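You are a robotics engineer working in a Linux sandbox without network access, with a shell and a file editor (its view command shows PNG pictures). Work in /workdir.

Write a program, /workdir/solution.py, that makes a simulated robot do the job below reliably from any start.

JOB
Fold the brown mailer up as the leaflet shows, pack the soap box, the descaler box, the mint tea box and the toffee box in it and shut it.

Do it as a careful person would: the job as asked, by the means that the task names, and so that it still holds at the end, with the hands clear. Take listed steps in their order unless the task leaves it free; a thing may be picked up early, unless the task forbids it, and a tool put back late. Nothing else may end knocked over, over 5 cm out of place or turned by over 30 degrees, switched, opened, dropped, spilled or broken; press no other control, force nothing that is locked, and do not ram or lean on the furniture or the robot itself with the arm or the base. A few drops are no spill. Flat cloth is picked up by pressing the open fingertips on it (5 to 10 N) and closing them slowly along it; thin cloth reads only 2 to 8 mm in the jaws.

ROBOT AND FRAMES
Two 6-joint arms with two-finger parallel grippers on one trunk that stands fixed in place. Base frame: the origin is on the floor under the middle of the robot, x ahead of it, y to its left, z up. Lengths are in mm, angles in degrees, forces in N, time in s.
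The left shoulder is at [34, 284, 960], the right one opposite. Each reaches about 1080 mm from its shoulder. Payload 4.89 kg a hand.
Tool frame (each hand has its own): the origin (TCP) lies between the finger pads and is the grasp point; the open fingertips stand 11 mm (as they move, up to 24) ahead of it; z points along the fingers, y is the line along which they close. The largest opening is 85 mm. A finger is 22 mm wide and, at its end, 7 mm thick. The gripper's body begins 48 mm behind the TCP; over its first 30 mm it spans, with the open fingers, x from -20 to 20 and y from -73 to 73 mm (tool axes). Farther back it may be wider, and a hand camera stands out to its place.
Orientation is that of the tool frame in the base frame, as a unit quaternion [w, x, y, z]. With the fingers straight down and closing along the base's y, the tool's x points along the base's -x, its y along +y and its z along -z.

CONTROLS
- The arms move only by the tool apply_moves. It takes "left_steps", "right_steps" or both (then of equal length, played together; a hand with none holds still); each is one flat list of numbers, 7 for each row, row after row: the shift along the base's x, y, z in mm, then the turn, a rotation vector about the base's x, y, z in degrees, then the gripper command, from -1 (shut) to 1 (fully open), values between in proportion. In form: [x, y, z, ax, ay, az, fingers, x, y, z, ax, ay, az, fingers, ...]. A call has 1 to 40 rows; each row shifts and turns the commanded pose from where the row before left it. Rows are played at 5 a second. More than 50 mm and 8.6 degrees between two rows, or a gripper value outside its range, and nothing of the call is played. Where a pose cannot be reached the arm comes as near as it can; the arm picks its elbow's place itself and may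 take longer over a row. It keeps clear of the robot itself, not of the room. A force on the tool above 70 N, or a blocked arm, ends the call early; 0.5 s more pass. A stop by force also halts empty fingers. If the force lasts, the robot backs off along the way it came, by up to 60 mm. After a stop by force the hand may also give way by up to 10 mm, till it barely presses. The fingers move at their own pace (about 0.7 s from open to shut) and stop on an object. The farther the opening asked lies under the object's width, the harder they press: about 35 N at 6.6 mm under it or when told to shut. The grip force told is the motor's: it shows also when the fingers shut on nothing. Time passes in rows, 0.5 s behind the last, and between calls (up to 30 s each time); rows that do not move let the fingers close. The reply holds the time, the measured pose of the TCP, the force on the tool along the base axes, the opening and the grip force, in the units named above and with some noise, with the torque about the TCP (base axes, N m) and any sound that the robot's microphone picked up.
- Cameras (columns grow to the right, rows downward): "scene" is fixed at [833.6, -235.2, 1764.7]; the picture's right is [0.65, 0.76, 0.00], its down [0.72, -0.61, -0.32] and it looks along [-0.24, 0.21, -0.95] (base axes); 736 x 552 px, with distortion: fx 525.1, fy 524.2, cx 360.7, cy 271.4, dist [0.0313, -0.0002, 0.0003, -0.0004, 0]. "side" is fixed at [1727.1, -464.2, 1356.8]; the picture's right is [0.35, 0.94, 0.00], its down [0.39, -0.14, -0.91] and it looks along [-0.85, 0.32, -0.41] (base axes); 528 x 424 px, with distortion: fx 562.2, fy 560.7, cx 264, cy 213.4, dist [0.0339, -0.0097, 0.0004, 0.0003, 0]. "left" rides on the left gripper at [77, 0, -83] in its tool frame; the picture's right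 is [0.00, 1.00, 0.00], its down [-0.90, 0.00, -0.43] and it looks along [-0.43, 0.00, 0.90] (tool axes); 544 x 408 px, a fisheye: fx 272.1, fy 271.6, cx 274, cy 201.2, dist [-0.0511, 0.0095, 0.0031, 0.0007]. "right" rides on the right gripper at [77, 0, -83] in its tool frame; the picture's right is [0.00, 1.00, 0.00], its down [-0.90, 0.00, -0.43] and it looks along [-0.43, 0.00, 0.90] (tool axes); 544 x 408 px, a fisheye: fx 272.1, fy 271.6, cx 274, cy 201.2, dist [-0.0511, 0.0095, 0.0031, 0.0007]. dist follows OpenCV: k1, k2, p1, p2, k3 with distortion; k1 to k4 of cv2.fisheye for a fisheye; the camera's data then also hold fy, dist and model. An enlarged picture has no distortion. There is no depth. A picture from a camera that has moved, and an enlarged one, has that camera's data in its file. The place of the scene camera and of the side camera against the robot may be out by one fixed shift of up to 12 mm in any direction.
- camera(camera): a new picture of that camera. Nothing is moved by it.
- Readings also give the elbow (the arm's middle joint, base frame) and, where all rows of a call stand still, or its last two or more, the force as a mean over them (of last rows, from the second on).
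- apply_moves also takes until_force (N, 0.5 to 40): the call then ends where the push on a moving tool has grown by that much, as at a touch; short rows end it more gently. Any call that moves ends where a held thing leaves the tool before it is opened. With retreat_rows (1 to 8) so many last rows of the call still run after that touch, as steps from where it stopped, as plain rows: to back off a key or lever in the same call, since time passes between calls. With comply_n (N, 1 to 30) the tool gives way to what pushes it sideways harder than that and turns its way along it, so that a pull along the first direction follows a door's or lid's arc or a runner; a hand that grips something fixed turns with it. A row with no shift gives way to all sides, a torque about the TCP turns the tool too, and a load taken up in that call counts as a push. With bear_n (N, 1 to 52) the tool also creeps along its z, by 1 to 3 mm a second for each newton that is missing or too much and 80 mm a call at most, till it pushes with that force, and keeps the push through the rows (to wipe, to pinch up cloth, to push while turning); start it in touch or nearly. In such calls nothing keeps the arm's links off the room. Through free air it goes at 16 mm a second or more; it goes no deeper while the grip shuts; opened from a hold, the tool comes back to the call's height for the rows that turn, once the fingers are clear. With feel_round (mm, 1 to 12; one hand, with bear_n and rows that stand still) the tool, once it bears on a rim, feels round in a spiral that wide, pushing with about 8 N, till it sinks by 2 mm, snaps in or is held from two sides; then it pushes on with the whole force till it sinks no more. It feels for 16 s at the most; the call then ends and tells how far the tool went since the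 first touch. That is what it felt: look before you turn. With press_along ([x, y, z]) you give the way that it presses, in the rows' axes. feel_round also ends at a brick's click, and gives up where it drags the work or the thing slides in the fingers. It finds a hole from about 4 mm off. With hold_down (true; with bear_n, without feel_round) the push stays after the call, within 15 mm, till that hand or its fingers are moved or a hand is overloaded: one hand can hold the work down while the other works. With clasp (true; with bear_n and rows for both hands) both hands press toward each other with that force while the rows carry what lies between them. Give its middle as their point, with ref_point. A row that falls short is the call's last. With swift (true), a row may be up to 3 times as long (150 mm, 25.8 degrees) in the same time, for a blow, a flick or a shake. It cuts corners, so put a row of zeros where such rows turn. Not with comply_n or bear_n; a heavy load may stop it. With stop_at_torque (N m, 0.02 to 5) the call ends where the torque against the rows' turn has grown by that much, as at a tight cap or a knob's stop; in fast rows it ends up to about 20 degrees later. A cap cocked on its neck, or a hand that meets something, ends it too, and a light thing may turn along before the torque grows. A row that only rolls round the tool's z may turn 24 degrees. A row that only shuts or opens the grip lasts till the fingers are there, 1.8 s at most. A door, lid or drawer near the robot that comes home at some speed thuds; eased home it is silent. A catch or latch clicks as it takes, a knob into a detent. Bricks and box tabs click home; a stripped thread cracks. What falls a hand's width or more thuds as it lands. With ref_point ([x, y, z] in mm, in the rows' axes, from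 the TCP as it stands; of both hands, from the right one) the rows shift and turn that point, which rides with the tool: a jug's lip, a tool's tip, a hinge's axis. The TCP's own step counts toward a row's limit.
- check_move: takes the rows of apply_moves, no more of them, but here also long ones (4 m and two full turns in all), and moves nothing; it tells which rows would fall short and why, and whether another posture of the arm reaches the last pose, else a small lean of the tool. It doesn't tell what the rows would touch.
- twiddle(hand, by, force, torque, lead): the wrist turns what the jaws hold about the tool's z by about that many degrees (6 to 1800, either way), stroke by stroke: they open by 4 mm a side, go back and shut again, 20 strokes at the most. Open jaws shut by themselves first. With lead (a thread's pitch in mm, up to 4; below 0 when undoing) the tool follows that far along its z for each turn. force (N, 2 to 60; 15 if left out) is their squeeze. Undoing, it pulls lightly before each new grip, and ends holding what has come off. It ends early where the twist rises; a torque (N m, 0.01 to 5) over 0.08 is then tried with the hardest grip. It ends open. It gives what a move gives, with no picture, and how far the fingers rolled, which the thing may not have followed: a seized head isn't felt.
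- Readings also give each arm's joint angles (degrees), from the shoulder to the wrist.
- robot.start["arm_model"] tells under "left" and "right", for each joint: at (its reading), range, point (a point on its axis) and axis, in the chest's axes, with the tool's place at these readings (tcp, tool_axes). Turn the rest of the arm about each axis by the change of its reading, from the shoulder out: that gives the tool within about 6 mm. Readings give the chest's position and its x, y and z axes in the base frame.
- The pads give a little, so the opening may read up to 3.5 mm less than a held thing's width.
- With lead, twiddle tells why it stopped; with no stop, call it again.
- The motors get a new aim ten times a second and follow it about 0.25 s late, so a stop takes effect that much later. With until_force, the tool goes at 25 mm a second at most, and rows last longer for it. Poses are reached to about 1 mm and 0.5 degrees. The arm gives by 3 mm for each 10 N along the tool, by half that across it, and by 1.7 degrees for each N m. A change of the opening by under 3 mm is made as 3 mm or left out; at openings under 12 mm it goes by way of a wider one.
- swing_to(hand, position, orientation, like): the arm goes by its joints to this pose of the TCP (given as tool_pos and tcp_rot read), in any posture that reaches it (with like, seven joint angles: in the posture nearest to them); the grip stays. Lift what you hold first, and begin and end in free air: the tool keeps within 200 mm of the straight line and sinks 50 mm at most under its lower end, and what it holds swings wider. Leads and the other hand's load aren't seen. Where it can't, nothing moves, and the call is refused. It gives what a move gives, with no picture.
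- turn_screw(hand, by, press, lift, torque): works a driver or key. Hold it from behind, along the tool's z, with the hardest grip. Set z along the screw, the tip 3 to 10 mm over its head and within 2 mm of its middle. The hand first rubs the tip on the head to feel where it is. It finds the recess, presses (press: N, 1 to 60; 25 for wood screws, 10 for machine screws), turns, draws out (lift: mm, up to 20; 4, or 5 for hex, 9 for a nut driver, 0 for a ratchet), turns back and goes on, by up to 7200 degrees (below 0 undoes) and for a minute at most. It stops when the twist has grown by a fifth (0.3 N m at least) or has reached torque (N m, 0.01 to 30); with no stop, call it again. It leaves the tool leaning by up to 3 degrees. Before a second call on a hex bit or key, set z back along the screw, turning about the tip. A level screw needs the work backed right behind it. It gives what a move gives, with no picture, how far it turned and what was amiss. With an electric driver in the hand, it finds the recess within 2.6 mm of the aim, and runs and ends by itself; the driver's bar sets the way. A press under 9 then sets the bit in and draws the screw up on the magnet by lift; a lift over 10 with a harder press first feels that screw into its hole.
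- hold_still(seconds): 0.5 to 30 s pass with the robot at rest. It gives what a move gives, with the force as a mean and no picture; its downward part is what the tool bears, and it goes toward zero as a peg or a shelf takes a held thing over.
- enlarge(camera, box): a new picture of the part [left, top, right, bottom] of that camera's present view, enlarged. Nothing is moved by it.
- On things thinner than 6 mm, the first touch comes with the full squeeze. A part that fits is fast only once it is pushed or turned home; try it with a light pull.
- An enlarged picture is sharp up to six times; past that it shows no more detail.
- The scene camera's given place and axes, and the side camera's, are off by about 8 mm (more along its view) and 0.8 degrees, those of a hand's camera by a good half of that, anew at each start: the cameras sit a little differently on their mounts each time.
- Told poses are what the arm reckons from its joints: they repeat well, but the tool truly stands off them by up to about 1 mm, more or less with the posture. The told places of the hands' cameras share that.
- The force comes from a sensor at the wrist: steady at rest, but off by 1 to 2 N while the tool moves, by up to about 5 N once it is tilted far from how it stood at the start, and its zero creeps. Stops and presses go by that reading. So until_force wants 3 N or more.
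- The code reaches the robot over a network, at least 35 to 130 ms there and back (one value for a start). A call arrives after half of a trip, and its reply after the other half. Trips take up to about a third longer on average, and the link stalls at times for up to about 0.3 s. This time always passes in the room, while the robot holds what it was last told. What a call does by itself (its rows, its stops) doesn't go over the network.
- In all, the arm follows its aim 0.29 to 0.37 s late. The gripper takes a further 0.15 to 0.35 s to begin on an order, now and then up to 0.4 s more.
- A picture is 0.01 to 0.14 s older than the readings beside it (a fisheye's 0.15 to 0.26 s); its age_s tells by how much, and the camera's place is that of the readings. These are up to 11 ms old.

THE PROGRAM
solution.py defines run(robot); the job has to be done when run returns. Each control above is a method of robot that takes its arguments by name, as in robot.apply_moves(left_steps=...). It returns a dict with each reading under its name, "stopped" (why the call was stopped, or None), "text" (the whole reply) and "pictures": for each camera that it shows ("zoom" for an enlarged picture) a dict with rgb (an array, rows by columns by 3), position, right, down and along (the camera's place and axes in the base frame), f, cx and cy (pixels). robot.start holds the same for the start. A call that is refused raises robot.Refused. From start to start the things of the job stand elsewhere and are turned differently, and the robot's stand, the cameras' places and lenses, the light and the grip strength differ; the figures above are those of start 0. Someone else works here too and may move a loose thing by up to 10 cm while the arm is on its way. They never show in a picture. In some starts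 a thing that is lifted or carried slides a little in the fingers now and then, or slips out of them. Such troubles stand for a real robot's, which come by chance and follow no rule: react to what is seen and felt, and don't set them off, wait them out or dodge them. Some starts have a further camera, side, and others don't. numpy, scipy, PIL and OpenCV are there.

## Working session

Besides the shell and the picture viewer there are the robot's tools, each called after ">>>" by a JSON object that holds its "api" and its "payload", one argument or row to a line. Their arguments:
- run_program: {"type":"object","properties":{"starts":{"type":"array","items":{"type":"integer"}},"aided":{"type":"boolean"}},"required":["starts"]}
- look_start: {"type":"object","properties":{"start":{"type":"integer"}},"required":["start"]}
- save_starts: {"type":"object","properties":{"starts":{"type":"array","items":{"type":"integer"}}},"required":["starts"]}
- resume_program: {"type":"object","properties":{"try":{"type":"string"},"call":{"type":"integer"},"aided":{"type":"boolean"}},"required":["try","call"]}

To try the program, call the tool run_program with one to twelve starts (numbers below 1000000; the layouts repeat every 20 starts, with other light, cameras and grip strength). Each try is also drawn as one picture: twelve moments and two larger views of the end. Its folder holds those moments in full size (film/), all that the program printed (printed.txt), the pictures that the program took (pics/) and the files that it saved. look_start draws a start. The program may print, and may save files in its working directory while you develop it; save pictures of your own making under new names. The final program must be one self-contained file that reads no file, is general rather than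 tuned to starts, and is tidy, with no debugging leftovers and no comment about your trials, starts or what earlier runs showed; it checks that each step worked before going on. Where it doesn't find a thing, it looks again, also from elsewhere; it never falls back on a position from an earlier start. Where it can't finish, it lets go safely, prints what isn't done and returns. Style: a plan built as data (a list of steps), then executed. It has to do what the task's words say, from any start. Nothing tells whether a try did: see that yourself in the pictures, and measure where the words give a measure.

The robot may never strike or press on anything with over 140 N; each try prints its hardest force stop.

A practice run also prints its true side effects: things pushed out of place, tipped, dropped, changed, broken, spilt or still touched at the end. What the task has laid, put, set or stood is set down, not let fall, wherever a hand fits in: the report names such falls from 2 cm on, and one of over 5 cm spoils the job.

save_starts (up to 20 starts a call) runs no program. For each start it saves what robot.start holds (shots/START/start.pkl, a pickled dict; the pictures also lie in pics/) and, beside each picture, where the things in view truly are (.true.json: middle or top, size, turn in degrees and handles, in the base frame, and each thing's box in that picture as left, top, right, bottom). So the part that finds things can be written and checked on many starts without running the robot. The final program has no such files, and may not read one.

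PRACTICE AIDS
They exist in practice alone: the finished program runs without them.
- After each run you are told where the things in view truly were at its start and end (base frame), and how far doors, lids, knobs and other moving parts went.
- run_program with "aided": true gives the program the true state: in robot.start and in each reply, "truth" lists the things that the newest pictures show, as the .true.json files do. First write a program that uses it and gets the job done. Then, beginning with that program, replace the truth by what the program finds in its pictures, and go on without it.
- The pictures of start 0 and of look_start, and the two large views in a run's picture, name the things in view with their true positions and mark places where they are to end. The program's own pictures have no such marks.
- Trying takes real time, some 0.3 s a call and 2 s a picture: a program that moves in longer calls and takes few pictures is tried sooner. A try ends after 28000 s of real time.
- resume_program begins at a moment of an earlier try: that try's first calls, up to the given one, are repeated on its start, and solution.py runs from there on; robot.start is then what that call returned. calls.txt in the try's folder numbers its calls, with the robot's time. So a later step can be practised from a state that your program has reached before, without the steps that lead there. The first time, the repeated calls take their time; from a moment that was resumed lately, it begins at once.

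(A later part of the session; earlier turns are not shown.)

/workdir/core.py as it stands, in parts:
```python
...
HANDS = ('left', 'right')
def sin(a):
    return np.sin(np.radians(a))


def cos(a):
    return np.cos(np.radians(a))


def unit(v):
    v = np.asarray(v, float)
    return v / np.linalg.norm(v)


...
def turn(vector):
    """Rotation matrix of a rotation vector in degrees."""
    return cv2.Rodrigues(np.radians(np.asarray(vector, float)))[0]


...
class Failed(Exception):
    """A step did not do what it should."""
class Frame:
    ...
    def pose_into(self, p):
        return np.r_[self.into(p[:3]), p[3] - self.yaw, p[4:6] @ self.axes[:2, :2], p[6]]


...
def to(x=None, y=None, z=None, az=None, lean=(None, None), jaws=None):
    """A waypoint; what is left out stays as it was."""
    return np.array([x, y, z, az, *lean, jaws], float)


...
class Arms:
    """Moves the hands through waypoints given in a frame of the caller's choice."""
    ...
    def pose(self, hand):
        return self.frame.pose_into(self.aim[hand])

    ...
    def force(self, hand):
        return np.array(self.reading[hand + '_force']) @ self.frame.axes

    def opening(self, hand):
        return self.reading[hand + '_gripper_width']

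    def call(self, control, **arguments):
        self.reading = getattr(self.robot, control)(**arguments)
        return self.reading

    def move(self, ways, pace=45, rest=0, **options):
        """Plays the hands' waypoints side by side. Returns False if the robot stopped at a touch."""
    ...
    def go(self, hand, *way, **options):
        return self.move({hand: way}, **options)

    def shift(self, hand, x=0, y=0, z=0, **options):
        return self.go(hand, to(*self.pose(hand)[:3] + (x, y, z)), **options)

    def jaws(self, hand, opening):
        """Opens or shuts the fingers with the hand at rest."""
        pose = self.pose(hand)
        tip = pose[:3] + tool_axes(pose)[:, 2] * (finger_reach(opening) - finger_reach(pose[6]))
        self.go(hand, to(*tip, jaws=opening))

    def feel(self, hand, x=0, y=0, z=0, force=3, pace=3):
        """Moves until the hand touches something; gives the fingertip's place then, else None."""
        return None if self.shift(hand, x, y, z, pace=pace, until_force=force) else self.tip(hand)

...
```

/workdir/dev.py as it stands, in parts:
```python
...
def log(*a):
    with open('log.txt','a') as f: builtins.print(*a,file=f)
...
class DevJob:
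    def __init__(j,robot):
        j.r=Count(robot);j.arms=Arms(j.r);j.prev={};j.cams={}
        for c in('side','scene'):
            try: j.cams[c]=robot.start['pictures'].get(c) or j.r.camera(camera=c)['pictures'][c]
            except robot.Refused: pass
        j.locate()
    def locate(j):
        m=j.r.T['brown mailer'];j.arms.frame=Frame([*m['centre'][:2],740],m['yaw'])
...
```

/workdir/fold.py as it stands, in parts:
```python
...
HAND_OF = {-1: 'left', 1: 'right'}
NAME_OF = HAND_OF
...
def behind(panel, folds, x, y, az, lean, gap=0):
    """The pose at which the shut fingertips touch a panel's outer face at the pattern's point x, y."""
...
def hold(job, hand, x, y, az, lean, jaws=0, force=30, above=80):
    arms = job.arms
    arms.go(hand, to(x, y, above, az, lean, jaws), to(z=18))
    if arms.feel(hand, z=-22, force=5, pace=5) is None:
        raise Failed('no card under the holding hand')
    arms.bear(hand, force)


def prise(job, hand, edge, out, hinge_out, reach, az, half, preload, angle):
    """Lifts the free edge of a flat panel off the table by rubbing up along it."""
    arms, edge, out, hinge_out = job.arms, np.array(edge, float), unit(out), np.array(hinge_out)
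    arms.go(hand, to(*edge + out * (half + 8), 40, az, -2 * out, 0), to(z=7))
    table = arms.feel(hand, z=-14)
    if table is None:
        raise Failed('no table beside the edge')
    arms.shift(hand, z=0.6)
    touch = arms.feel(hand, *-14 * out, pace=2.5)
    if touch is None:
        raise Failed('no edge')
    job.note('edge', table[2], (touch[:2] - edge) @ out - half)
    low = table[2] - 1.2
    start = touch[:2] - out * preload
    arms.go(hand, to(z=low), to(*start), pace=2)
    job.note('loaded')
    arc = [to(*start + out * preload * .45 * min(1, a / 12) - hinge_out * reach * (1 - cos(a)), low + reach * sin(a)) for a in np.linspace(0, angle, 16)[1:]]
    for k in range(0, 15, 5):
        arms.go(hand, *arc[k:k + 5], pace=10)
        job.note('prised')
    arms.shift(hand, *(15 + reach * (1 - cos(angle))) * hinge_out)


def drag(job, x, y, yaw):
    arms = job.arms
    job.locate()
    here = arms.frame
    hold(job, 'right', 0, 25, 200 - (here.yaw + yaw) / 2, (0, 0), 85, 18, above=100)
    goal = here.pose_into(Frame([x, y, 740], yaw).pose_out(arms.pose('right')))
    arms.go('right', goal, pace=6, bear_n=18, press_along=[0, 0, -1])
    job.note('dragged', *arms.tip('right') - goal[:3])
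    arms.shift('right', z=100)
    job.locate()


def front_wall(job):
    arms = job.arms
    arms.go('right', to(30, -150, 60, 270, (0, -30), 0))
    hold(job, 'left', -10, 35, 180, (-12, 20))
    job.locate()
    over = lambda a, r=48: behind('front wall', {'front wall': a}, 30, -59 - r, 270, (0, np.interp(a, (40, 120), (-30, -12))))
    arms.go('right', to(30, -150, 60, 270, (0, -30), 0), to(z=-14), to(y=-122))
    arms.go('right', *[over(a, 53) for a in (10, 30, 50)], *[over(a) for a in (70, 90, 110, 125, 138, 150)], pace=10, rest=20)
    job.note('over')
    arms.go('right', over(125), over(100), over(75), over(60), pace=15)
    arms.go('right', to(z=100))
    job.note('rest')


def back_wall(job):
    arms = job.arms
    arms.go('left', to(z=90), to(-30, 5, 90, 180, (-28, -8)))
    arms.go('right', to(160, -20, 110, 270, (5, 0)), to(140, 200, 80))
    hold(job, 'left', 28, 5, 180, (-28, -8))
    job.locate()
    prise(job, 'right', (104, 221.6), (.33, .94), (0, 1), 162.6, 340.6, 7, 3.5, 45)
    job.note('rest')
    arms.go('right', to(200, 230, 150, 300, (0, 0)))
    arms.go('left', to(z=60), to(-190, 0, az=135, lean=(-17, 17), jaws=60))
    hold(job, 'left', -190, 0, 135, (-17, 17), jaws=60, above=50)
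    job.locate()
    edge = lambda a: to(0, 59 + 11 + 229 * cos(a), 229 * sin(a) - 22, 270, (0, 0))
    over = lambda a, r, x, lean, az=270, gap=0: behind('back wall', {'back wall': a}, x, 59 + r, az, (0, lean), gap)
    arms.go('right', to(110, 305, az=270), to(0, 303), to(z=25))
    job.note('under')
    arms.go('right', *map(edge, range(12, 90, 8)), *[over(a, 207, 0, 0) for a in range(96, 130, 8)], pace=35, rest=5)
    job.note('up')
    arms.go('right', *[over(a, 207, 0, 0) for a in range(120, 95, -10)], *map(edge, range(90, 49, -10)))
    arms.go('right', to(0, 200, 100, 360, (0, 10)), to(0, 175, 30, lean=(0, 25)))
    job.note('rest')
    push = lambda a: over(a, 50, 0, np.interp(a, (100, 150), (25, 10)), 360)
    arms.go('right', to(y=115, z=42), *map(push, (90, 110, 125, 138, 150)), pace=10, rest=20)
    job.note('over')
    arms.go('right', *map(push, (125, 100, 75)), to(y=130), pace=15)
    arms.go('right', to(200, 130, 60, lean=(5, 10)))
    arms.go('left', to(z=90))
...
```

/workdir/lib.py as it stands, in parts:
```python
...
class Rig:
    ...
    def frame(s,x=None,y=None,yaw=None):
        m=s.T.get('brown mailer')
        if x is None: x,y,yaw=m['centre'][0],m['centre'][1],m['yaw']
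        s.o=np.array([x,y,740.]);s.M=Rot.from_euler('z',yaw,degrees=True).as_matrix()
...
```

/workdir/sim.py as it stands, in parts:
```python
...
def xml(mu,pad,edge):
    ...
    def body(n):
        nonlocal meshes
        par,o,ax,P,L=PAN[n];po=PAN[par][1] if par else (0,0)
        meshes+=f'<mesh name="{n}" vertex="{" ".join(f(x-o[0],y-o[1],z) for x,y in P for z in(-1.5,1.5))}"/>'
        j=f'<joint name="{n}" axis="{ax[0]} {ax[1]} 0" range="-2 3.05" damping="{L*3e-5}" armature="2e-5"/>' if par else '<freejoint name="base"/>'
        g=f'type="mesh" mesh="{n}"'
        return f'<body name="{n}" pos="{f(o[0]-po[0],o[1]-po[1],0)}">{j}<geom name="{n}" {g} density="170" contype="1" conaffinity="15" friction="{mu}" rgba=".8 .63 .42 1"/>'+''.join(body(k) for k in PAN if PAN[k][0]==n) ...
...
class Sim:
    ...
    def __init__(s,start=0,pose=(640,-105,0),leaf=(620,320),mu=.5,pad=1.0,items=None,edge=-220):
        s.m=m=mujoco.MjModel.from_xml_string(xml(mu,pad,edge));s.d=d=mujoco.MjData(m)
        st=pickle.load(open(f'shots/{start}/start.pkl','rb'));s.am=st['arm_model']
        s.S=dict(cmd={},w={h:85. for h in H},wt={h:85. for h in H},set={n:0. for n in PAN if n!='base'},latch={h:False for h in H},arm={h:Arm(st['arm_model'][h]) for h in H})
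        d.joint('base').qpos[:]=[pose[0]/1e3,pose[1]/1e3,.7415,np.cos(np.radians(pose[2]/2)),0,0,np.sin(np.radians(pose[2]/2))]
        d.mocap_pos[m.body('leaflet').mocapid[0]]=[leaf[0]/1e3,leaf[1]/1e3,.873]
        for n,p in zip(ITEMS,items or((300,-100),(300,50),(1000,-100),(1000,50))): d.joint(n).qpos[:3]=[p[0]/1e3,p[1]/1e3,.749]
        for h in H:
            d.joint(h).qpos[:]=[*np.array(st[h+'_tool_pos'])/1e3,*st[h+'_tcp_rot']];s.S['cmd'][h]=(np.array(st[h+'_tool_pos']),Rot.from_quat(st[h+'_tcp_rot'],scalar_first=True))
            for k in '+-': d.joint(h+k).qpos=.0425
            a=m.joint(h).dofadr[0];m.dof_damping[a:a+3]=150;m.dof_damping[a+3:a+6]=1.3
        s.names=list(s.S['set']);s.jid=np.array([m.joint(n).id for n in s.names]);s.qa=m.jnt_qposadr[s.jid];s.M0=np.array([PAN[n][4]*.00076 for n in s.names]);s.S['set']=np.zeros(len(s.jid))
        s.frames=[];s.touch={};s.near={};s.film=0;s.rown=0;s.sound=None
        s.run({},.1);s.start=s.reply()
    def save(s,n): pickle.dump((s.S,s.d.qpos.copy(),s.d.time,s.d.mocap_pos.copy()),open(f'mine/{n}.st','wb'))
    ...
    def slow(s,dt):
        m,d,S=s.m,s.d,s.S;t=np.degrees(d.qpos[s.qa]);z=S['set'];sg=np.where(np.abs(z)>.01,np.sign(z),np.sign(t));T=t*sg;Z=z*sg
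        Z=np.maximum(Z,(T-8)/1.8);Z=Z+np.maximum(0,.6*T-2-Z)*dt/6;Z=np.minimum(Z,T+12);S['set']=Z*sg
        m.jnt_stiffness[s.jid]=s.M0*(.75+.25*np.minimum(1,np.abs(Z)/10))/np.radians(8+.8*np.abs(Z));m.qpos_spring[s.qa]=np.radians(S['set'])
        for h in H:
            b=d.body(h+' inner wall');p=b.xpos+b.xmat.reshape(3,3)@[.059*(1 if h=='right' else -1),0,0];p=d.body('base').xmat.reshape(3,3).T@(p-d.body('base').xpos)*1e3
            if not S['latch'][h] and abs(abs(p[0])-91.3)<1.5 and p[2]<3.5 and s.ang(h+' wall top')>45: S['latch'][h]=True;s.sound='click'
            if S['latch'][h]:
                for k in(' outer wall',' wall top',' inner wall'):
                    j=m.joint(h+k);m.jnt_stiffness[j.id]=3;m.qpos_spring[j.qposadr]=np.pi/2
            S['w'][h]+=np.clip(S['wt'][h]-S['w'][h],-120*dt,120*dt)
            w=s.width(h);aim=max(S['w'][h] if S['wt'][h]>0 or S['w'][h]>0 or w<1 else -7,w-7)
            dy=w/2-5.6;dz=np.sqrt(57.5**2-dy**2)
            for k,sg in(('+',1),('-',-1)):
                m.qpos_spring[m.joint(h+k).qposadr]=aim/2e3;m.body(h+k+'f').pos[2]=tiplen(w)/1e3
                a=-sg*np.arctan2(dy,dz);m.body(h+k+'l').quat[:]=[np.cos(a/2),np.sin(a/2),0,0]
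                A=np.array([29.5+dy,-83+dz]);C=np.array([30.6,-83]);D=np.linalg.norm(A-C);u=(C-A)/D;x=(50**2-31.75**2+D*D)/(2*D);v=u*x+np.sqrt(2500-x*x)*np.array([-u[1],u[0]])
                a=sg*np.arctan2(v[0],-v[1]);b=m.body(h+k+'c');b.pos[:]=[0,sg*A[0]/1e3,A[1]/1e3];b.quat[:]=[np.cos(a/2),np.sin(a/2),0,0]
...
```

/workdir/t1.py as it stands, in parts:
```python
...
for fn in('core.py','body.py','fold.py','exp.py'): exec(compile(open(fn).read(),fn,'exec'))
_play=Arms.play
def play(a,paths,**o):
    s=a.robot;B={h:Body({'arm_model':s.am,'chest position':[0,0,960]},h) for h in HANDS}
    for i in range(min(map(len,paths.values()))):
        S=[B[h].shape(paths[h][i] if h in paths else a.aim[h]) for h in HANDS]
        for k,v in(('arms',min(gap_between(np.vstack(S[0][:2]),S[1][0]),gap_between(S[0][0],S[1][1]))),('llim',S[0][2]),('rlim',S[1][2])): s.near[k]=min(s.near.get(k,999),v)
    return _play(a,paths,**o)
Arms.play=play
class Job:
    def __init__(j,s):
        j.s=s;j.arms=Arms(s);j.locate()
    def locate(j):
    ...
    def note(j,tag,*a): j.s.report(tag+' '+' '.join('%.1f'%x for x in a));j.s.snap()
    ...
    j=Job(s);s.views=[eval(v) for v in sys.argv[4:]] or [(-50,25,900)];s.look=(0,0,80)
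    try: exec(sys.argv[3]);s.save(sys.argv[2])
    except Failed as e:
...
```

View /workdir/mine/m14.png

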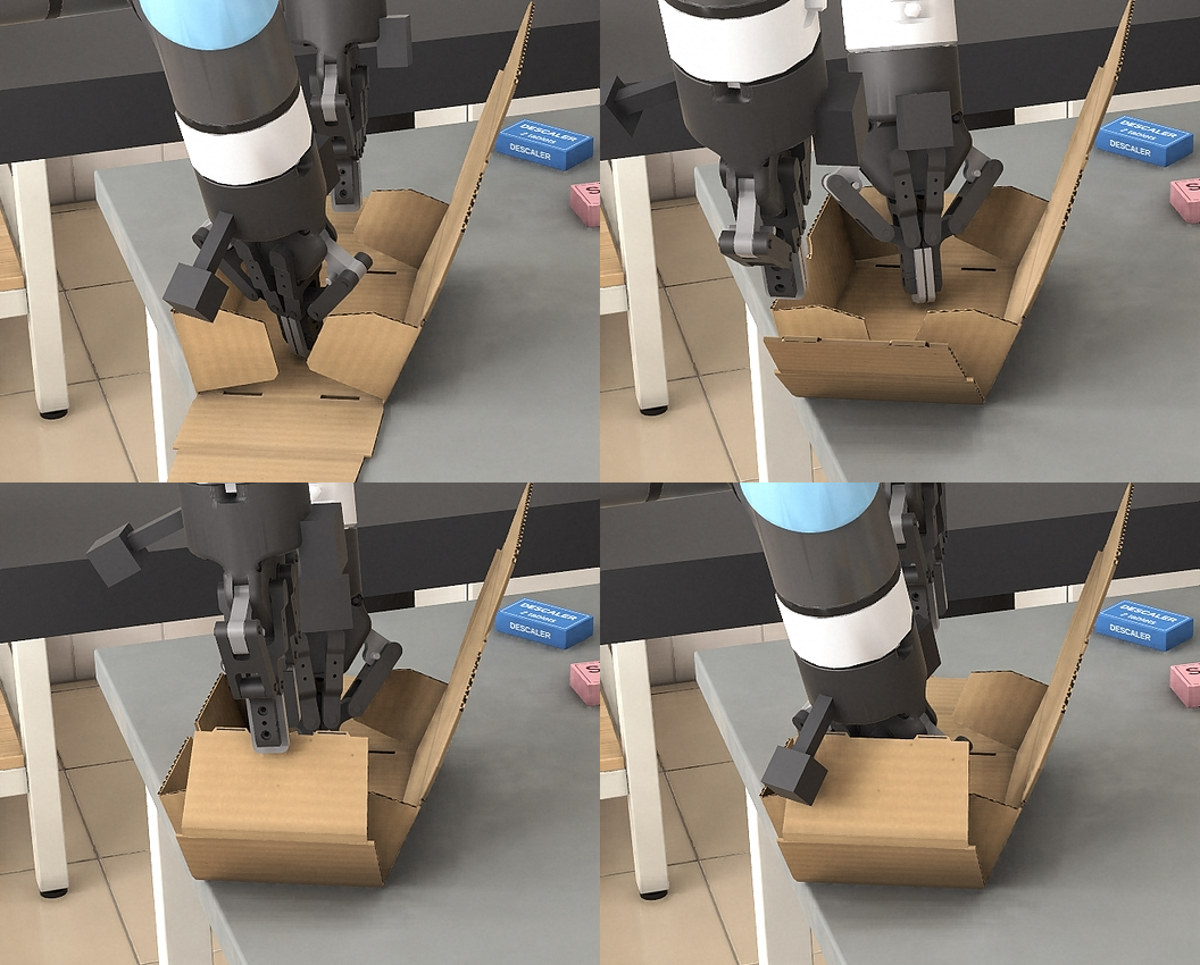

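View /workdir/start0/pics/000_scene.png

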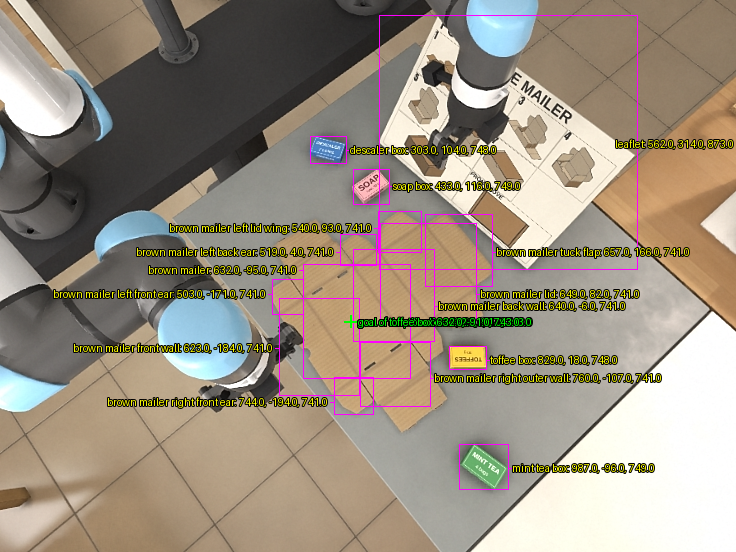

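```bash
cd /workdir
cat > mk.sh <<'E'
#!/bin/sh
cd /workdir && cat core.py body.py fold.py dev.py ${1:-exp.py} > solution.py && python -m py_compile solution.py
E
chmod +x mk.sh
cat > exp.py <<'E'
def exp(j):
    a=j.arms
    def show(t): log(t,j.r.T['front wall']['now'],np.round(a.force('right'),1),round(a.reading['clock']))
    over = lambda q, r=48: behind('front wall', {'front wall': q}, 30, -59 - r, 270, (0, np.interp(q, (40, 120), (-30, -12))))
    a.call('hold_still',seconds=1);j.locate();show('start')
    a.go('right',over(60))
    for T in(10,30):
        a.go('right', *[over(q) for q in (70, 90, 110, 125, 138, 150)], pace=10);show('over')
        a.call('hold_still',seconds=T);show('held')
        a.go('right', over(125), over(100), over(75), over(60), pace=15);show('rest')
    a.go('right',to(z=90),to(60,-30,90,270,(10,-10)),to(z=52))
    for y in(-50,-54,-58,-62,-66,-70,-74):
        a.go('right',to(y=y),pace=10,rest=5);show('back %d'%y)
        a.go('right',to(y=-40),pace=10,rest=3);show('   rest')
    a.go('right',to(z=90),over(50)+(0,0,50,0,0,0,0),over(50))
    for q,T in((91,1),(91,15),(110,1),(130,1)):
        a.go('right',over(70),over(90),over(q),pace=10);a.call('hold_still',seconds=T);show('in %d'%q)
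        a.go('right',over(90),over(70),over(50),pace=10);show('   rest')
E
./mk.sh
```

```text
(no output)
```

>>> {"api": "resume_program", "payload": {
  "try": "013_start0",
  "call": 20,
  "aided": true
}}

```text
start 0: the program ran to its end; ended at 170 s after 38 calls; force stops 0; side effects: welcome is still touched; picture: runs/015_start0/film.png
truly, at the start (base frame, mm): brown mailer middle [632.0, -95.0, 741.0], turned -5.0 degrees; soap box middle [433.0, 116.0, 749.0], turned 87.0 degrees; brown mailer inside top [632.0, -91.0, 743.0], turned -5.0 degrees; descaler box middle [303.0, 104.0, 748.0], turned 34.0 degrees; mint tea box middle [987.0, -96.0, 749.0], turned 14.0 degrees; toffee box middle [829.0, 18.0, 748.0], turned -130.0 degrees; leaflet middle [562.0, 314.0, 873.0], turned 5.0 degrees; brown mailer tuck flap middle [657.0, 166.0, 741.0], turned to -0.0 degrees (shut 90.0, open 0.0); brown mailer left lid wing middle [540.0, 93.0, 741.0], turned to 0.0 degrees (shut 90.0, open 0.0); brown mailer front wall middle [623.0, -184.0, 741.0], turned to 0.0 degrees (shut 90.0, open 0.0); brown mailer right front ear middle [744.0, -194.0, 741.0], turned to -0.0 degrees (shut 90.0, open 0.0); brown mailer lid middle [649.0, 82.0, 741.0], turned to -0.0 degrees (shut 90.0, open 0.0); brown mailer left front ear middle [503.0, -171.0, 741.0], turned to -0.0 degrees (shut 90.0, open 0.0); brown mailer left back ear middle [519.0, 4.0, 741.0], turned to 0.0 degrees (shut 90.0, open 0.0); brown mailer back wall middle [640.0, -6.0, 741.0], turned to -0.0 degrees (shut 90.0, open 0.0); brown mailer right outer wall middle [760.0, -107.0, 741.0], turned to -0.0 degrees (shut 90.0, open 0.0)
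truly, at the end (base frame, mm): brown mailer middle [552.0, -150.0, 741.0], turned -22.0 degrees; soap box middle [433.0, 116.0, 749.0], turned 87.0 degrees; brown mailer inside top [553.0, -147.0, 743.0], turned -22.0 degrees; descaler box middle [303.0, 104.0, 748.0], turned 34.0 degrees; mint tea box middle [987.0, -96.0, 749.0], turned 14.0 degrees; toffee box middle [829.0, 18.0, 748.0], turned -130.0 degrees; brown mailer back wall middle [586.0, -67.0, 742.0], turned to 0.1 degrees (shut 90.0, open 0.0); brown mailer front wall middle [529.0, -206.0, 772.0], turned to 87.5 degrees (shut 90.0, open 0.0); brown mailer right front ear middle [638.0, -257.0, 770.0], turned to -13.1 degrees (shut 90.0, open 0.0); brown mailer left back ear middle [473.0, -23.0, 742.0], turned to 0.1 degrees (shut 90.0, open 0.0); brown mailer left outer wall middle [432.0, -101.0, 742.0], turned to 0.1 degrees (shut 90.0, open 0.0); brown mailer lid middle [619.0, 14.0, 742.0], turned to -0.1 degrees (shut 90.0, open 0.0); brown mailer right back ear middle [697.0, -115.0, 742.0], turned to 0.1 degrees (shut 90.0, open 0.0); brown mailer left front ear middle [415.0, -164.0, 770.0], turned to -10.0 degrees (shut 90.0, open 0.0); brown mailer right outer wall middle [671.0, -199.0, 742.0], turned to 0.0 degrees (shut 90.0, open 0.0); brown mailer left wall top middle [401.0, -88.0, 742.0], turned to -0.1 degrees (shut 90.0, open 0.0)
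truly, parts that move: brown mailer tuck flap turns from 90 (shut) to 0 (open) degrees: -0 at the start, -0 to -0 on the way, -0 at the end; brown mailer left lid wing turns from 90 (shut) to 0 (open) degrees: 0 at the start, 0 to 0 on the way, 0 at the end; brown mailer front wall turns from 90 (shut) to 0 (open) degrees: 0 at the start, 0 to 146.3 on the way, 87.5 at the end; brown mailer right front ear turns from 90 (shut) to 0 (open) degrees: -0 at the start, -27.9 to -0 on the way, -13.1 at the end; brown mailer lid turns from 90 (shut) to 0 (open) degrees: -0 at the start, -0.1 to -0 on the way, -0.1 at the end; brown mailer left front ear turns from 90 (shut) to 0 (open) degrees: -0 at the start, -27.9 to -0 on the way, -10 at the end; brown mailer left back ear turns from 90 (shut) to 0 (open) degrees: 0 at the start, 0 to 0.1 on the way, 0.1 at the end; brown mailer back wall turns from 90 (shut) to 0 (open) degrees: -0 at the start, -0 to 0.2 on the way, 0.1 at the end
```

```bash
cd /workdir && cat runs/015*/log.txt
```

```text
start 82.8 [ 0.5 -0.1 -0.5] 48
over 145.2 [-2.  -9.7  7.6] 52
held 146.2 [-0.7 -7.7  5.6] 63
rest 87.2 [ 0.4 -0.9 -0.8] 65
over 145.6 [-1.2 -9.3  6.4] 68
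held 146.3 [ 0.7 -6.7  5.5] 98
rest 87.5 [-0.3 -0.6  0.1] 101
back -50 83.5 [ 0.1  0.  -0.1] 105
   rest 83.5 [ 0.3 -0.3  0. ] 106
back -54 79.8 [ 0.4 -0.   0.1] 109
   rest 79.8 [ 0.5 -1.4  0.2] 110
back -58 75.7 [-0.  -0.4 -0.5] 113
   rest 75.7 [ 0.1 -0.6 -0.6] 114
back -62 71.0 [ 0.2  0.2 -0.5] 117
   rest 71.0 [ 0.4 -0.4  0.1] 119
back -66 67.9 [-0.2  1.1  0.2] 121
   rest 70.2 [-0.1 -1.2 -0.1] 123
back -70 62.7 [-0.1  1.8  0.7] 125
   rest 70.2 [ 0.2 -0.8 -0.6] 128
back -74 59.1 [-0.   1.1  0.1] 130
   rest 70.2 [ 0.7 -0.8 -0.3] 132
in 91 89.6 [ 1.  -1.9 -0.8] 138
   rest 87.5 [ 0.1 -0.1  0.6] 139
in 91 90.0 [ 0.2 -1.4 -1. ] 157
   rest 87.5 [ 0.4  0.2 -0.1] 158
in 110 109.2 [ 0.5 -1.4 -0.4] 162
   rest 87.5 [ 0.4 -0.2  0. ] 164
in 130 127.7 [ 0.1 -2.2  0.1] 168
   rest 87.5 [-0.6  0.4 -0.3] 170
```

```bash
cd /workdir
python - <<'E'
import re
s=open('sim.py').read()
a=s.index("        m,d,S=s.m,s.d,s.S;t=np.degrees(d.qpos[s.qa])");b=s.index("        for h in H:\n            b=d.body(h+' inner wall')")
s=s[:a]+"""        m,d,S=s.m,s.d,s.S;t=np.degrees(d.qpos[s.qa]);top=S['top']=np.maximum(S.get('top',10),t)
        Z=np.maximum(S['set'],.48*(top-10));Z=S['set']=Z+np.maximum(0,.58*(t-10)-Z)*dt/3.5
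        m.jnt_stiffness[s.jid]=s.M0*(.65+.23*np.minimum(1,Z/10))/np.radians(top-Z);m.qpos_spring[s.qa]=np.radians(Z);m.dof_frictionloss[m.jnt_dofadr[s.jid]]=s.M0*.113
"""+s[b:]
s=s.replace('armature="2e-5"/>','armature="2e-5" frictionloss=".01" solreffriction="0.002 1" solimpfriction=".9999 .9999 .001"/>')
open('sim.py','w').write(s)
s=open('t1.py').read()
s=s.replace("    return _play(a,paths,**o)","    for i in range(0,min(map(len,paths.values())),2): REC.append([a.frame.pose_into(paths[h][i] if h in paths else a.aim[h]) for h in HANDS])\n    return _play(a,paths,**o)").replace("_play=Arms.play","_play=Arms.play;REC=[]")
s=s.replace("s.save(sys.argv[2])","s.save(sys.argv[2]);np.save(f'mine/{sys.argv[2]}.npy',REC)")
open('t1.py','w').write(s)
s=open('fold.py').read()
a=s.index("def prise(");b=s.index("def drag(")
s=s[:a]+s[b:]
a=s.index("def front_wall(")
s=s[:a]+'''def front_wall(job):
    arms = job.arms
    arms.go('right', to(30, -150, 60, 270, (0, -30), 0))
    hold(job, 'left', -10, 35, 180, (-12, 20))
    job.locate()
    over = lambda a, r=48: behind('front wall', {'front wall': a}, 30, -59 - r, 270, (0, np.interp(a, (40, 120), (-30, -12))))
    arms.go('right', to(30, -150, 60, 270, (0, -30), 0), to(z=-14), to(y=-122))
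    arms.go('right', *[over(a, 53) for a in (10, 30, 50)], *[over(a) for a in (70, 90, 110, 125, 138, 150)], pace=10, rest=35)
    job.note('over')
    arms.go('right', over(125), over(100), over(75), over(60), to(z=100), pace=15)
    job.note('rest')


def raise_lid(job):
    """Lifts the lid, and the back wall with it, by rubbing up along the edge of its right wing."""
    arms, edge, out, reach = job.arms, np.array([104, 221.6]), unit((.33, .94)), 162.6
    arms.go('left', to(z=90), to(-30, 5, 90, 250, (-24, -14)))
    arms.go('right', to(160, -20, 110, 270, (5, 0)), to(140, 200, 80))
    hold(job, 'left', 28, 5, 250, (-24, -14))
    job.locate()
    arms.go('right', to(*edge + 15 * out, 40, 340.6, -2 * out, 0), to(z=7))
    table = arms.feel('right', z=-14)
    if table is None:
        raise Failed('no table beside the edge')
    arms.shift('right', z=0.6)
    touch = arms.feel('right', *-14 * out, pace=2.5)
    if touch is None:
        raise Failed('no edge')
    low, start = table[2] - 1.2, touch[:2] - 3.5 * out
    arms.go('right', to(z=low), to(*start), pace=2)
    job.note('loaded')

    def arc(a):
        ease, slide = np.interp(a, (0, 12, 45, 80), (0, 1.5, 1.5, 8)), np.interp(a, (50, 85), (0, 16))
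        return to(*start + ease * out - (0, reach * (1 - cos(a))), low + reach * sin(a) - slide, lean=-2 * out + (a / 10, 0))
    arms.go('right', *map(arc, range(3, 25, 3)), pace=10)
    job.note('prised')
    arms.go('right', *map(arc, range(28, 113, 4)), rest=25)
    job.note('up')
    arms.go('right', *map(arc, (100, 85, 70)), to(y=200), pace=20)
    job.note('rest')


def back_wall(job):
    arms = job.arms
    arms.go('left', to(z=90), to(-190, 0, az=135, lean=(-17, 17), jaws=60))
    hold(job, 'left', -190, 0, 135, (-17, 17), jaws=60, above=50)
    job.locate()
    push = lambda a: behind('back wall', {'back wall': a}, 0, 109, 360, (0, np.interp(a, (100, 150), (25, 10))))
    arms.go('right', to(y=290), to(0, 290, 60, 360, (0, 10)), to(0, 175, 30, lean=(0, 25)))
    arms.go('right', to(y=115, z=42), *map(push, (90, 110, 125, 138, 150)), pace=10, rest=35)
    job.note('over')
    arms.go('right', *map(push, (125, 100, 75)), to(y=130), pace=15)
    arms.go('right', to(200, 130, 60, lean=(5, 10)))
    arms.go('left', to(z=90))
    job.note('rest')


def aside(s):
    return to(200 * s, -30, 110, 270 + 65 * s, (10 * s, 0), 0)


def hold_front_wall(job, s):
    """The hand of side s takes the front wall between its fingers and holds it upright."""
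    arms, hand, other = job.arms, HAND_OF[s], HAND_OF[-s]
    if job.holder == hand:
        return
    if job.holder:
        arms.jaws(other, 30)
    arms.move({other: [to(z=110), aside(-s)], hand: [to(z=110)]})
    job.locate()
    arms.go(hand, to(62 * s, -68, 110, 270 + 90 * s, (12 * s, 0), 44), to(z=34))
    arms.go(hand, to(y=-59, jaws=20), to(jaws=0), rest=4, pace=10)
    job.holder = hand
    job.note('held')
    job.locate()


def ears(job, s):
    arms, hand = job.arms, HAND_OF[s]
    hold_front_wall(job, -s)
    for wall, t, table in (('front', -1, ((0, 0, 10, -14), (40, 0, 14, -8), (90, 0, 14, 0), (130, 0, 10, 3), (165, 0, 10, 3))),
                           ('back', 1, ((0, 90, 30, 0), (30, 90, 27, -8), (60, 70, 24, -12), (90, 40, 17, -16), (130, 0, 8, -20), (165, 0, 10, -24)))):
        ear = '%s %s ear' % (NAME_OF[s], wall)

        def push(a, gap=0):
            _, az, lx, ly = [np.interp(a, [r[0] for r in table], k) for k in zip(*table)]
            return behind(ear, {wall + ' wall': 87 - 3 * t, ear: a}, s * (94.8 + np.interp(a, (0, 90), (47, 38))), t * (59 + 14), 270 + s * az, (s * lx, ly), gap)
        first = push(-18, 8)
        arms.go(hand, to(180 * s, None, 40, first[3], first[4:6]), to(y=first[1]), first)
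        arms.go(hand, *[push(a) for a in (0, 20, 40, 60, 80, 100, 120, 140, 155)], pace=15, rest=15)
        job.note('over')
        arms.go(hand, push(140), push(115), push(90), push(65), pace=20)
        arms.go(hand, to(170 * s, 0))
        job.note('rest')
    nudge = lambda gap: behind('back wall', {'back wall': 90}, 80 * s, 95, 270 + 90 * s, (20 * s, 20), gap)
    if s < 0:
        arms.go(hand, to(180 * s, 0, 40, 270 + 90 * s, (20 * s, 0)), to(y=100, lean=(20 * s, 20)), nudge(30))
        arms.go(hand, nudge(0), nudge(30), pace=10)
        arms.go(hand, to(180 * s), to(y=0, lean=(10 * s, 0)))
        job.note('nudged')


def under_edge(s, x, z, lean):
    """The pose at which a side flap's edge, that far out and that high, lies against the shut fingers' side."""
    return to(s * (x - 20 * sin(lean) + 13 * cos(lean)), -31, z - 20 * cos(lean) - 13 * sin(lean), 270, (s * lean, 0), 0)


def outer_wall(job, s):
    arms, hand, other, tilt = job.arms, HAND_OF[s], HAND_OF[-s], 7
    hold_front_wall(job, -s)
    level = arms.pose(other)
    pivot = np.array([-98.1 * s, 0, 0])
    tilted = to(*pivot + turn([0, -s * tilt, 0]) @ (level[:3] - pivot), lean=level[4:6] - (s * tilt, 0))
    edge = lambda a, rise=0: under_edge(s, 98.1 + 128.7 * cos(a), rise + 128.7 * sin(a), np.interp(a, (25, 70), (35, 0)))
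    first = edge(tilt, 196 * sin(tilt))
    arms.go(hand, to(z=100), first + (25 * s, 0, 60, 0, 0, 0, 0))
    arms.move({hand: [to(z=first[2])], other: [tilted]}, pace=12)
    job.note('tilted')
    arms.go(hand, first, pace=12)
    arms.move({hand: [edge(20, 196 * sin(tilt)), edge(40)], other: [to(), level]}, pace=12)
    job.note('level')
    arms.go(hand, *map(edge, range(50, 91, 10)), edge(94), pace=25, rest=15)
    job.note('up')
    arms.go(hand, *map(edge, (80, 65, 50, 35)), to(z=130))
    job.note('rest')


def roll(job, s):
    arms, hand, wall = job.arms, HAND_OF[s], NAME_OF[s] + ' outer wall'
    hold_front_wall(job, -s)
    # x is the place of the inner finger's pad
    at = lambda x, z, w, lean=0: to(s * (x + w / 2 * cos(lean)), -3, z - w / 2 * sin(lean), 270, (s * lean, -5), w)
    arms.go(hand, at(222, 130, 0), at(222, 45, 0))
    arms.go(hand, at(200, 68, 0), at(174, 88, 0), at(143, 100, 0), at(111, 104, 0), pace=20)
    job.note('up')
    for p in (at(90, 100, 20, 5), at(75, 90, 40), at(64, 75, 50), at(58, 60, 50), at(58, 48, 46), at(65, 38, 38), at(75, 30, 27), at(83, 26, 18)):
        arms.go(hand, p, pace=8)
        job.note('roll')
    arms.go(hand, to(s * 94.7, z=24, jaws=0), rest=5)
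    job.note('pinch', arms.opening(hand))
    arms.jaws(hand, 30)
    arms.go(hand, to(z=100))
    job.note('rest')
'''
s=s.replace("arms.move({other: [to(z=110), aside(-s)], hand: [to(z=110)]})","arms.move({other: [to(z=130), aside(-s)], hand: [to(z=130)]})").replace("to(200 * s, -30, 110,","to(210 * s, -30, 130,").replace("to(62 * s, -68, 110,","to(62 * s, -68, 130,")
open('fold.py','w').write(s)
s=open('t1.py').read().replace("j.s=s;j.arms","j.s=s;j.holder=s.S.get('holder');j.arms").replace("exec(sys.argv[3]);","exec(sys.argv[3]);s.S['holder']=j.holder;");open('t1.py','w').write(s)
s=open('dev.py').read().replace("j.prev={};j.cams={}","j.prev={};j.cams={};j.holder=None");open('dev.py','w').write(s)
E
time python t1.py - a 'front_wall(j);raise_lid(j);back_wall(j)'
```

```text
over  t=23 (546 -130 -25) fw=144 lfe=-13 rfe=-13 | L>base:30 R>fw:14 | 
rest  t=26 (546 -130 -25) fw=85 lfe=-2 rfe=-2 | L>base:30 R>fw:4 | 
loaded  t=44 (546 -130 -25)  | L>base:30 R>table:6 R>rlw:5 | 
prised  t=46 (546 -131 -25) bw=12 lid=17 rlw=2 | L>base:30 R>rlw:9 | 
up  t=57 (546 -131 -25) bw=4 lid=2 | L>base:30 R>rlw:3 | 
rest  t=60 (546 -131 -25)  | L>base:30 | 
over  t=84 (546 -131 -25)  | L>liw:30 | rlim=28
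rest  t=89 (546 -130 -25)  | L>liw:30 | 
real	0m13.401s
user	0m12.999s
sys	0m0.161s
```

```bash
cd /workdir && python - <<'E'
s=open('fold.py').read()
s=s.replace("np.interp(a, (0, 12, 45, 80), (0, 1.5, 1.5, 8)), np.interp(a, (50, 85), (0, 16))","np.interp(a, (0, 12, 25, 50), (0, 1.5, 1.5, -1)), np.interp(a, (50, 85), (0, 16))").replace("range(28, 113, 4)","range(28, 109, 4)")
open('fold.py','w').write(s)
E
time python t1.py - a 'front_wall(j);raise_lid(j);back_wall(j)'
```

```text
over  t=23 (546 -130 -25) fw=144 lfe=-13 rfe=-13 | L>base:30 R>fw:14 | 
rest  t=26 (546 -130 -25) fw=85 lfe=-2 rfe=-2 | L>base:30 R>fw:4 | 
loaded  t=44 (546 -130 -25)  | L>base:30 R>table:6 R>rlw:5 | 
prised  t=46 (546 -131 -25) bw=12 lid=17 rlw=2 | L>base:30 R>rlw:9 | 
up  t=57 (546 -131 -24) bw=5 lid=8 | L>base:30 R>rlw:3 | lcard=20
rest  t=60 (546 -131 -24)  | L>base:30 | 
over  t=84 (546 -131 -24)  | L>liw:30 | rlim=29
rest  t=90 (546 -130 -24)  | L>liw:30 | 
real	0m13.056s
user	0m13.064s
sys	0m0.059s
```

```bash
cd /workdir && python t1.py - z 'front_wall(j)' >/dev/null; python t1.py z a '
w=s.watch
def watch():
    w()
    if s.d.time>44 and s.rown%2==0 and s.d.time<51:
        b=s.d.body("right lid wing");e=j.arms.frame.into(1e3*(b.xpos+b.xmat.reshape(3,3)@[.0168,.0466,0]));p=j.arms.frame.into(s.d.joint("right").qpos[:3]*1e3)-[0,0,24.1]
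        print("%.1f"%s.d.time,np.round([s.ang("back wall"),s.ang("lid"),s.ang("right lid wing")]),np.round(s.force("right")@j.arms.frame.axes,1),np.round(e-p,1))
s.watch=watch
raise_lid(j)'
```

```text
loaded  t=44 (546 -130 -25)  | L>base:30 R>table:6 R>rlw:5 | 
44.5 [1. 2. 0.] [ 3.1  8.5 -0.1] [-1.9 -4.7  1.2]
44.9 [5. 5. 2.] [2.8 6.9 0.4] [-2.3 -5.   1.1]
45.3 [8. 9. 2.] [1.8 5.3 0.5] [-2.6 -5.2  0.6]
45.7 [10. 15.  2.] [1.7 3.8 0.5] [-2.8 -5.4 -0. ]
46.2 [12. 17.  2.] [1.2 3.2 0.7] [-2.9 -5.4 -0.5]
prised  t=47 (546 -131 -25) bw=12 lid=17 rlw=2 | L>base:30 R>rlw:9 | 
47.0 [17. 22.  2.] [1.9 2.6 0.4] [-3.1 -5.2 -1.1]
47.4 [22. 25.  2.] [1.9 2.2 0.5] [-3.2 -4.8 -1.7]
47.8 [29. 28.  2.] [1.9 1.9 0.5] [-3.3 -4.2 -2.1]
48.2 [33. 34.  2.] [1.5 1.7 0.7] [-3.5 -3.5 -2.4]
48.6 [5. 8. 1.] [0. 0. 0.] [  -3.5   84.7 -106.5]
49.0 [5. 8. 1.] [0. 0. 0.] [  -3.9  105.7 -111.4]
49.4 [5. 8. 1.] [0. 0. 0.] [  -4.2  127.6 -113.4]
49.8 [5. 8. 1.] [0. 0. 0.] [  -4.5  150.1 -113.5]
50.2 [5. 8. 1.] [0. 0. 0.] [  -4.9  172.8 -112.8]
50.6 [5. 8. 1.] [0. 0. 0.] [  -5.2  195.2 -109. ]
51.0 [5. 8. 1.] [0. 0. 0.] [  -5.4  207.9 -105.4]
up  t=57 (546 -131 -24) bw=5 lid=8 | L>base:30 R>rlw:3 | lcard=19
rest  t=60 (546 -131 -24)  | L>base:30 | 
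```

```bash
cd /workdir && python - <<'E'
s=open('fold.py').read()
a=s.index("    def arc(a):");b=s.index("    job.note('rest')\n\n\ndef back_wall")
s=s[:a]+'''    def arc(a, overlap=0):
        return to(*start + min(1.5, a / 8) * out - (0, reach * (1 - cos(a))), low + reach * sin(a) - overlap, lean=-2 * out + (max(0, a - 40) / 8, 0))
    arms.go('right', *map(arc, range(3, 40, 3)), pace=10, rest=8)
    job.note('prised')
    arms.go('right', *map(arc, range(36, 2, -3)), arc(3, 6), pace=10)
    job.note('down')
    arms.go('right', *[arc(a, np.interp(a, (4, 50, 85), (6, 8, 20))) for a in range(4, 109, 4)], rest=25)
    job.note('up')
    arms.go('right', *[arc(a, 20) for a in (100, 85, 70)], to(y=200), pace=20)
'''+s[b:]
open('fold.py','w').write(s)
E
time python t1.py z a 'raise_lid(j);back_wall(j)' && python t1.py a b 'ears(j,1);ears(j,-1)' && python t1.py b c 'outer_wall(j,-1);outer_wall(j,1)' && python t1.py c d 'roll(j,1);roll(j,-1)'
```

```text
loaded  t=44 (546 -130 -25)  | L>base:30 R>table:6 R>rlw:5 | 
prised  t=49 (546 -131 -25) bw=23 lid=23 rlw=2 | L>base:30 R>rlw:9 | 
down  t=52 (546 -131 -25) bw=0 lid=0 rlw=0 | L>base:30 R>rlw:8 | 
up  t=64 (546 -131 -25) bw=2 lid=3 | L>base:30 R>rlw:0 | 
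rest  t=68 (546 -131 -25)  | L>base:30 | 
over  t=92 (545 -131 -25)  | L>liw:30 | 
rest  t=97 (546 -131 -25)  | L>liw:30 | 
held  t=104 (545 -131 -25) fw=88 | L>fw:70 | 
over  t=114 (545 -131 -25) rfe=157 | L>fw:82 R>rfe:1 R+coupler>rfe:3 R+back>rfe:1 R+link>rfe:1 | 
rest  t=117 (545 -131 -25) rfe=78 | L>fw:74 R+link>rfe:1 R+back>rfe:1 R+coupler>rfe:2 | 
over  t=129 (545 -131 -25) rfe=90 | L>fw:70 R+coupler>rfe:0 R+link>rfe:0 R-link>rfe:0 | 
rest  t=133 (545 -131 -25) rfe=70 | L>fw:70 R-link>rfe:0 R+link>rfe:0 R+coupler>rfe:0 | 
held  t=141 (545 -131 -25)  | R>fw:96 | 
over  t=151 (545 -131 -25) fw=84 bw=6 lfe=158 lwt=1 | R>fw:103 L>lfe:1 L>low:2 L-coupler>lfe:1 L-back>lfe:1 L-link>lfe:2 L>base:10 | 
rest  t=154 (545 -131 -25) lfe=77 | R>fw:105 L-link>lfe:1 L-coupler>lfe:10 L-back>lfe:6 L>low:0 | 
over  t=166 (550 -133 -25) fw=86 lfe=90 lbe=6 low=7 | R>fw:114 L>lbe:1 L>low:9 L-coupler>lfe:1 L>base:12 L+link>lfe:0 | lleaf=24
rest  t=170 (547 -132 -24) fw=84 lfe=70 lbe=1 low=-3 lwt=2 liw=3 | L>base:3 R>fw:110 L+link>lfe:1 L-link>lfe:0 L-coupler>lfe:1 R>base:15 L>low:10 L>liw:2 | 
nudged  t=177 (546 -132 -25) fw=78 bw=7 low=-1 liw=1 | R>fw:116 R>base:6 | lleaf=-22
tilted  t=183 (549 -134 -25) rbe=2 rlw=2 row=2 | R>fw:87 R>base:1 | 
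level  t=186 (547 -133 -25) low=26 lwt=9 liw=8 row=1 | R>base:2 R>fw:71 L-back>liw:2 | 
up  t=192 (547 -133 -25) lfe=99 low=92 liw=6 | R>fw:101 L-back>liw:2 R>base:21 L-link>liw:1 | 
rest  t=194 (547 -133 -25) lfe=90 low=39 lwt=0 liw=0 | R>fw:70 L-link>liw:0 | 
held  t=203 (547 -134 -25) fw=85 bw=5 low=40 | L>fw:89 | 
tilted  t=208 (546 -134 -25) fw=83 lbe=8 low=42 | L>fw:115 | 
level  t=211 (548 -135 -25) lbe=4 row=23 rwt=8 riw=7 | L>fw:117 R+back>riw:2 | 
up  t=217 (547 -135 -25) rfe=104 row=92 rwt=4 riw=-1 | L>fw:121 R+back>riw:8 R+link>riw:2 R+coupler>riw:4 | 
rest  t=219 (547 -135 -25) fw=79 rfe=90 row=37 rwt=2 | L>fw:121 R+link>riw:0 R+coupler>riw:1 | 
up  t=223 (545 -134 -25) bw=5 lbe=1 row=85 rwt=10 riw=6 | L>fw:122 L>base:21 R+coupler>riw:12 R+back>riw:1 | 
roll  t=224 (545 -134 -25) bw=7 rfe=111 row=94 rwt=19 riw=11 | L>fw:70 R+back>riw:3 | 
roll  t=225 (544 -134 -25) fw=77 bw=13 rfe=122 row=98 rwt=51 | L>fw:71 R>riw:4 | 
roll  t=227 (544 -133 -25) bw=11 rfe=129 rwt=71 riw=21 | L>fw:70 R>riw:14 | 
roll  t=228 (543 -132 -25) bw=9 rfe=133 rwt=55 riw=54 | L>fw:89 R>riw:31 | arms=24
FAILED the arm was stopped: force over 70 [('roll', 220)]
fail  t=229 (544 -132 -25) rfe=132 rwt=53 | L>fw:85 R>riw:60 | arms=20
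real	0m10.230s
user	0m10.153s
sys	0m0.078s
```

```bash
cd /workdir && python - <<'E'
s=open('fold.py').read()
a=s.index("    arms.go('right', *map(arc, range(3, 40, 3))");b=s.index("    job.note('up')\n    arms.go('right', *[arc(a, 20)")
s=s[:a]+'''    arms.go('right', *map(arc, range(3, 50, 3)), pace=10)
    job.note('prised')
    arms.go('right', to(y=start[1] + 10), to(z=5))
    job.note('down')
    arms.go('right', *[arc(a, np.interp(a, (4, 50, 85), (8, 10, 20))) for a in range(4, 109, 4)], rest=25)
'''+s[b:]
open('fold.py','w').write(s)
E
time python t1.py z a 'raise_lid(j);back_wall(j)'
```

```text
loaded  t=44 (546 -130 -25)  | L>base:30 R>table:6 R>rlw:5 | 
prised  t=48 (546 -131 -25) bw=31 lid=25 rlw=2 | L>base:30 R>rlw:9 | 
down  t=50 (546 -131 -25) bw=4 lid=4 | L>base:30 | 
up  t=62 (544 -132 -25) bw=92 lid=16 rlw=71 | L>base:37 R+back>rlw:18 L_block>lid:11 R>rlw:6 | lcard=-13 Lblo~lid=0 Rlin~lid=8 Lbod~tf=9 Rcou~tf=7 Rlin~tf=4
rest  t=65 (544 -131 -25) bw=45 lid=6 rlw=40 | L>base:30 R>rlw:4 R+back>rlw:3 | lcard=-13 Lblo~lid=9 Rlin~lid=10 Rlin~tf=10
over  t=89 (542 -136 -26) fw=80 bw=143 lbe=-13 rbe=-13 rlw=29 | L>liw:30 R+coupler>lid:1 R+back>bw:2 R>bw:15 | Rcou~lid=1 Rcou~tf=2 Rlin~tf=10
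rest  t=95 (542 -136 -26) bw=84 lbe=-2 rbe=-2 | R>bw:3 L>liw:30 R+back>bw:1 | Rcou~lid=1
real	0m11.210s
user	0m11.331s
sys	0m0.051s
```

```bash
cd /workdir && python - <<'E'
s=open('fold.py').read()
s=s.replace("250, (-24, -14)","190, (-30, -10)").replace("range(4, 109, 4)","range(4, 101, 4)").replace("for a in (100, 85, 70)]","for a in (85, 70)]").replace("{'back wall': a}, 0, 109,","{'back wall': a}, -45, 109,").replace("to(0, 290, 60, 360, (0, 10)), to(0, 175, 30, lean=(0, 25))","to(0, 290, 60, 360, (0, 10)), to(-45, 185, 30, lean=(0, 25))")
s=s.replace("to(-190, 0, az=135, lean=(-17, 17), jaws=60)","to(-185, 0, az=150, lean=(-20, 11.5), jaws=85)").replace("-190, 0, 135, (-17, 17), jaws=60, above=50","-185, 0, 150, (-20, 11.5), jaws=85, force=40, above=50")
open('fold.py','w').write(s)
E
time python t1.py z a 'raise_lid(j);back_wall(j)' && python t1.py a b 'ears(j,1);ears(j,-1)'
```

```text
loaded  t=43 (546 -130 -25)  | L>base:30 R>table:6 R>rlw:5 | 
prised  t=47 (546 -131 -25) bw=31 lid=25 rlw=2 | L>base:30 R>rlw:9 | 
down  t=49 (546 -131 -25) bw=4 lid=4 | L>base:30 | 
up  t=60 (545 -131 -25) bw=80 lid=34 tf=-2 rlw=20 | L>base:44 R+back>rlw:18 L+coupler>lid:17 L_body>tf:1 | lcard=5 Lcou~lid=2 Lbod~lid=8 Rlin~lid=10 Lbod~tf=-0 Rcou~tf=7 Rlin~tf=4
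rest  t=63 (545 -131 -25) bw=36 lid=13 rlw=8 | L>base:30 R+back>rlw:1 | lcard=11 Lcou~lid=5 Rlin~lid=4 Lbod~tf=9 Rcou~tf=8 Rlin~tf=4
over  t=85 (543 -135 -26) bw=144 lbe=-14 lwt=-2 liw=2 rbe=-14 | L>liw:40 R+coupler>tf:1 R+coupler>lid:1 R+back>bw:3 R>bw:15 | Rcou~lid=0 Rcou~tf=0
rest  t=91 (543 -135 -26) bw=84 lbe=-2 rbe=-2 | R>bw:3 L>liw:40 R+back>bw:1 | Rcou~lid=7
held  t=97 (542 -135 -26) fw=90 bw=83 | L>fw:70 | 
over  t=107 (542 -136 -27) bw=77 rfe=155 | L>fw:82 R>rfe:1 R+back>rfe:1 R+link>rfe:2 | 
rest  t=110 (542 -135 -26) rfe=88 | L>fw:70 R+link>rfe:0 R>rfe:0 R+back>rfe:1 | 
over  t=122 (542 -134 -26) bw=72 rbe=149 | L>fw:81 R+back>rbe:1 R+link>rfe:0 R>rbe:1 | Rblo~rlw=7
rest  t=127 (542 -135 -26) rfe=68 rbe=85 | L>fw:75 R>rbe:1 R-link>rfe:0 R+back>rbe:0 R+link>rfe:1 | 
held  t=134 (542 -135 -26)  | R>fw:70 | 
over  t=144 (542 -136 -26) lfe=155 | R>fw:87 L>lfe:1 L-back>lfe:1 L-link>lfe:3 | 
rest  t=147 (542 -135 -26) lfe=88 | R>fw:70 L>lfe:0 L-back>lfe:1 | 
over  t=159 (543 -135 -27) lbe=150 | R>fw:81 L_block>llw:2 L-back>lbe:1 L-link>lfe:1 L>lbe:1 | lleaf=22 lcard=29 Lblo~llw=-1
rest  t=163 (543 -135 -26) lfe=68 lbe=85 | R>fw:70 L>lbe:1 L+link>lfe:0 L-back>lbe:0 L-link>lfe:0 | 
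nudged  t=170 (544 -136 -26) bw=63 lid=11 llw=24 | R>fw:93 L-coupler>llw:7 L_block>llw:1 L>lbe:19 | lleaf=-20 Lblo~lid=9 Lblo~llw=1 Lpal~llw=4 Lcou~llw=-1 Llin~llw=3
real	0m10.410s
user	0m10.535s
sys	0m0.048s
```

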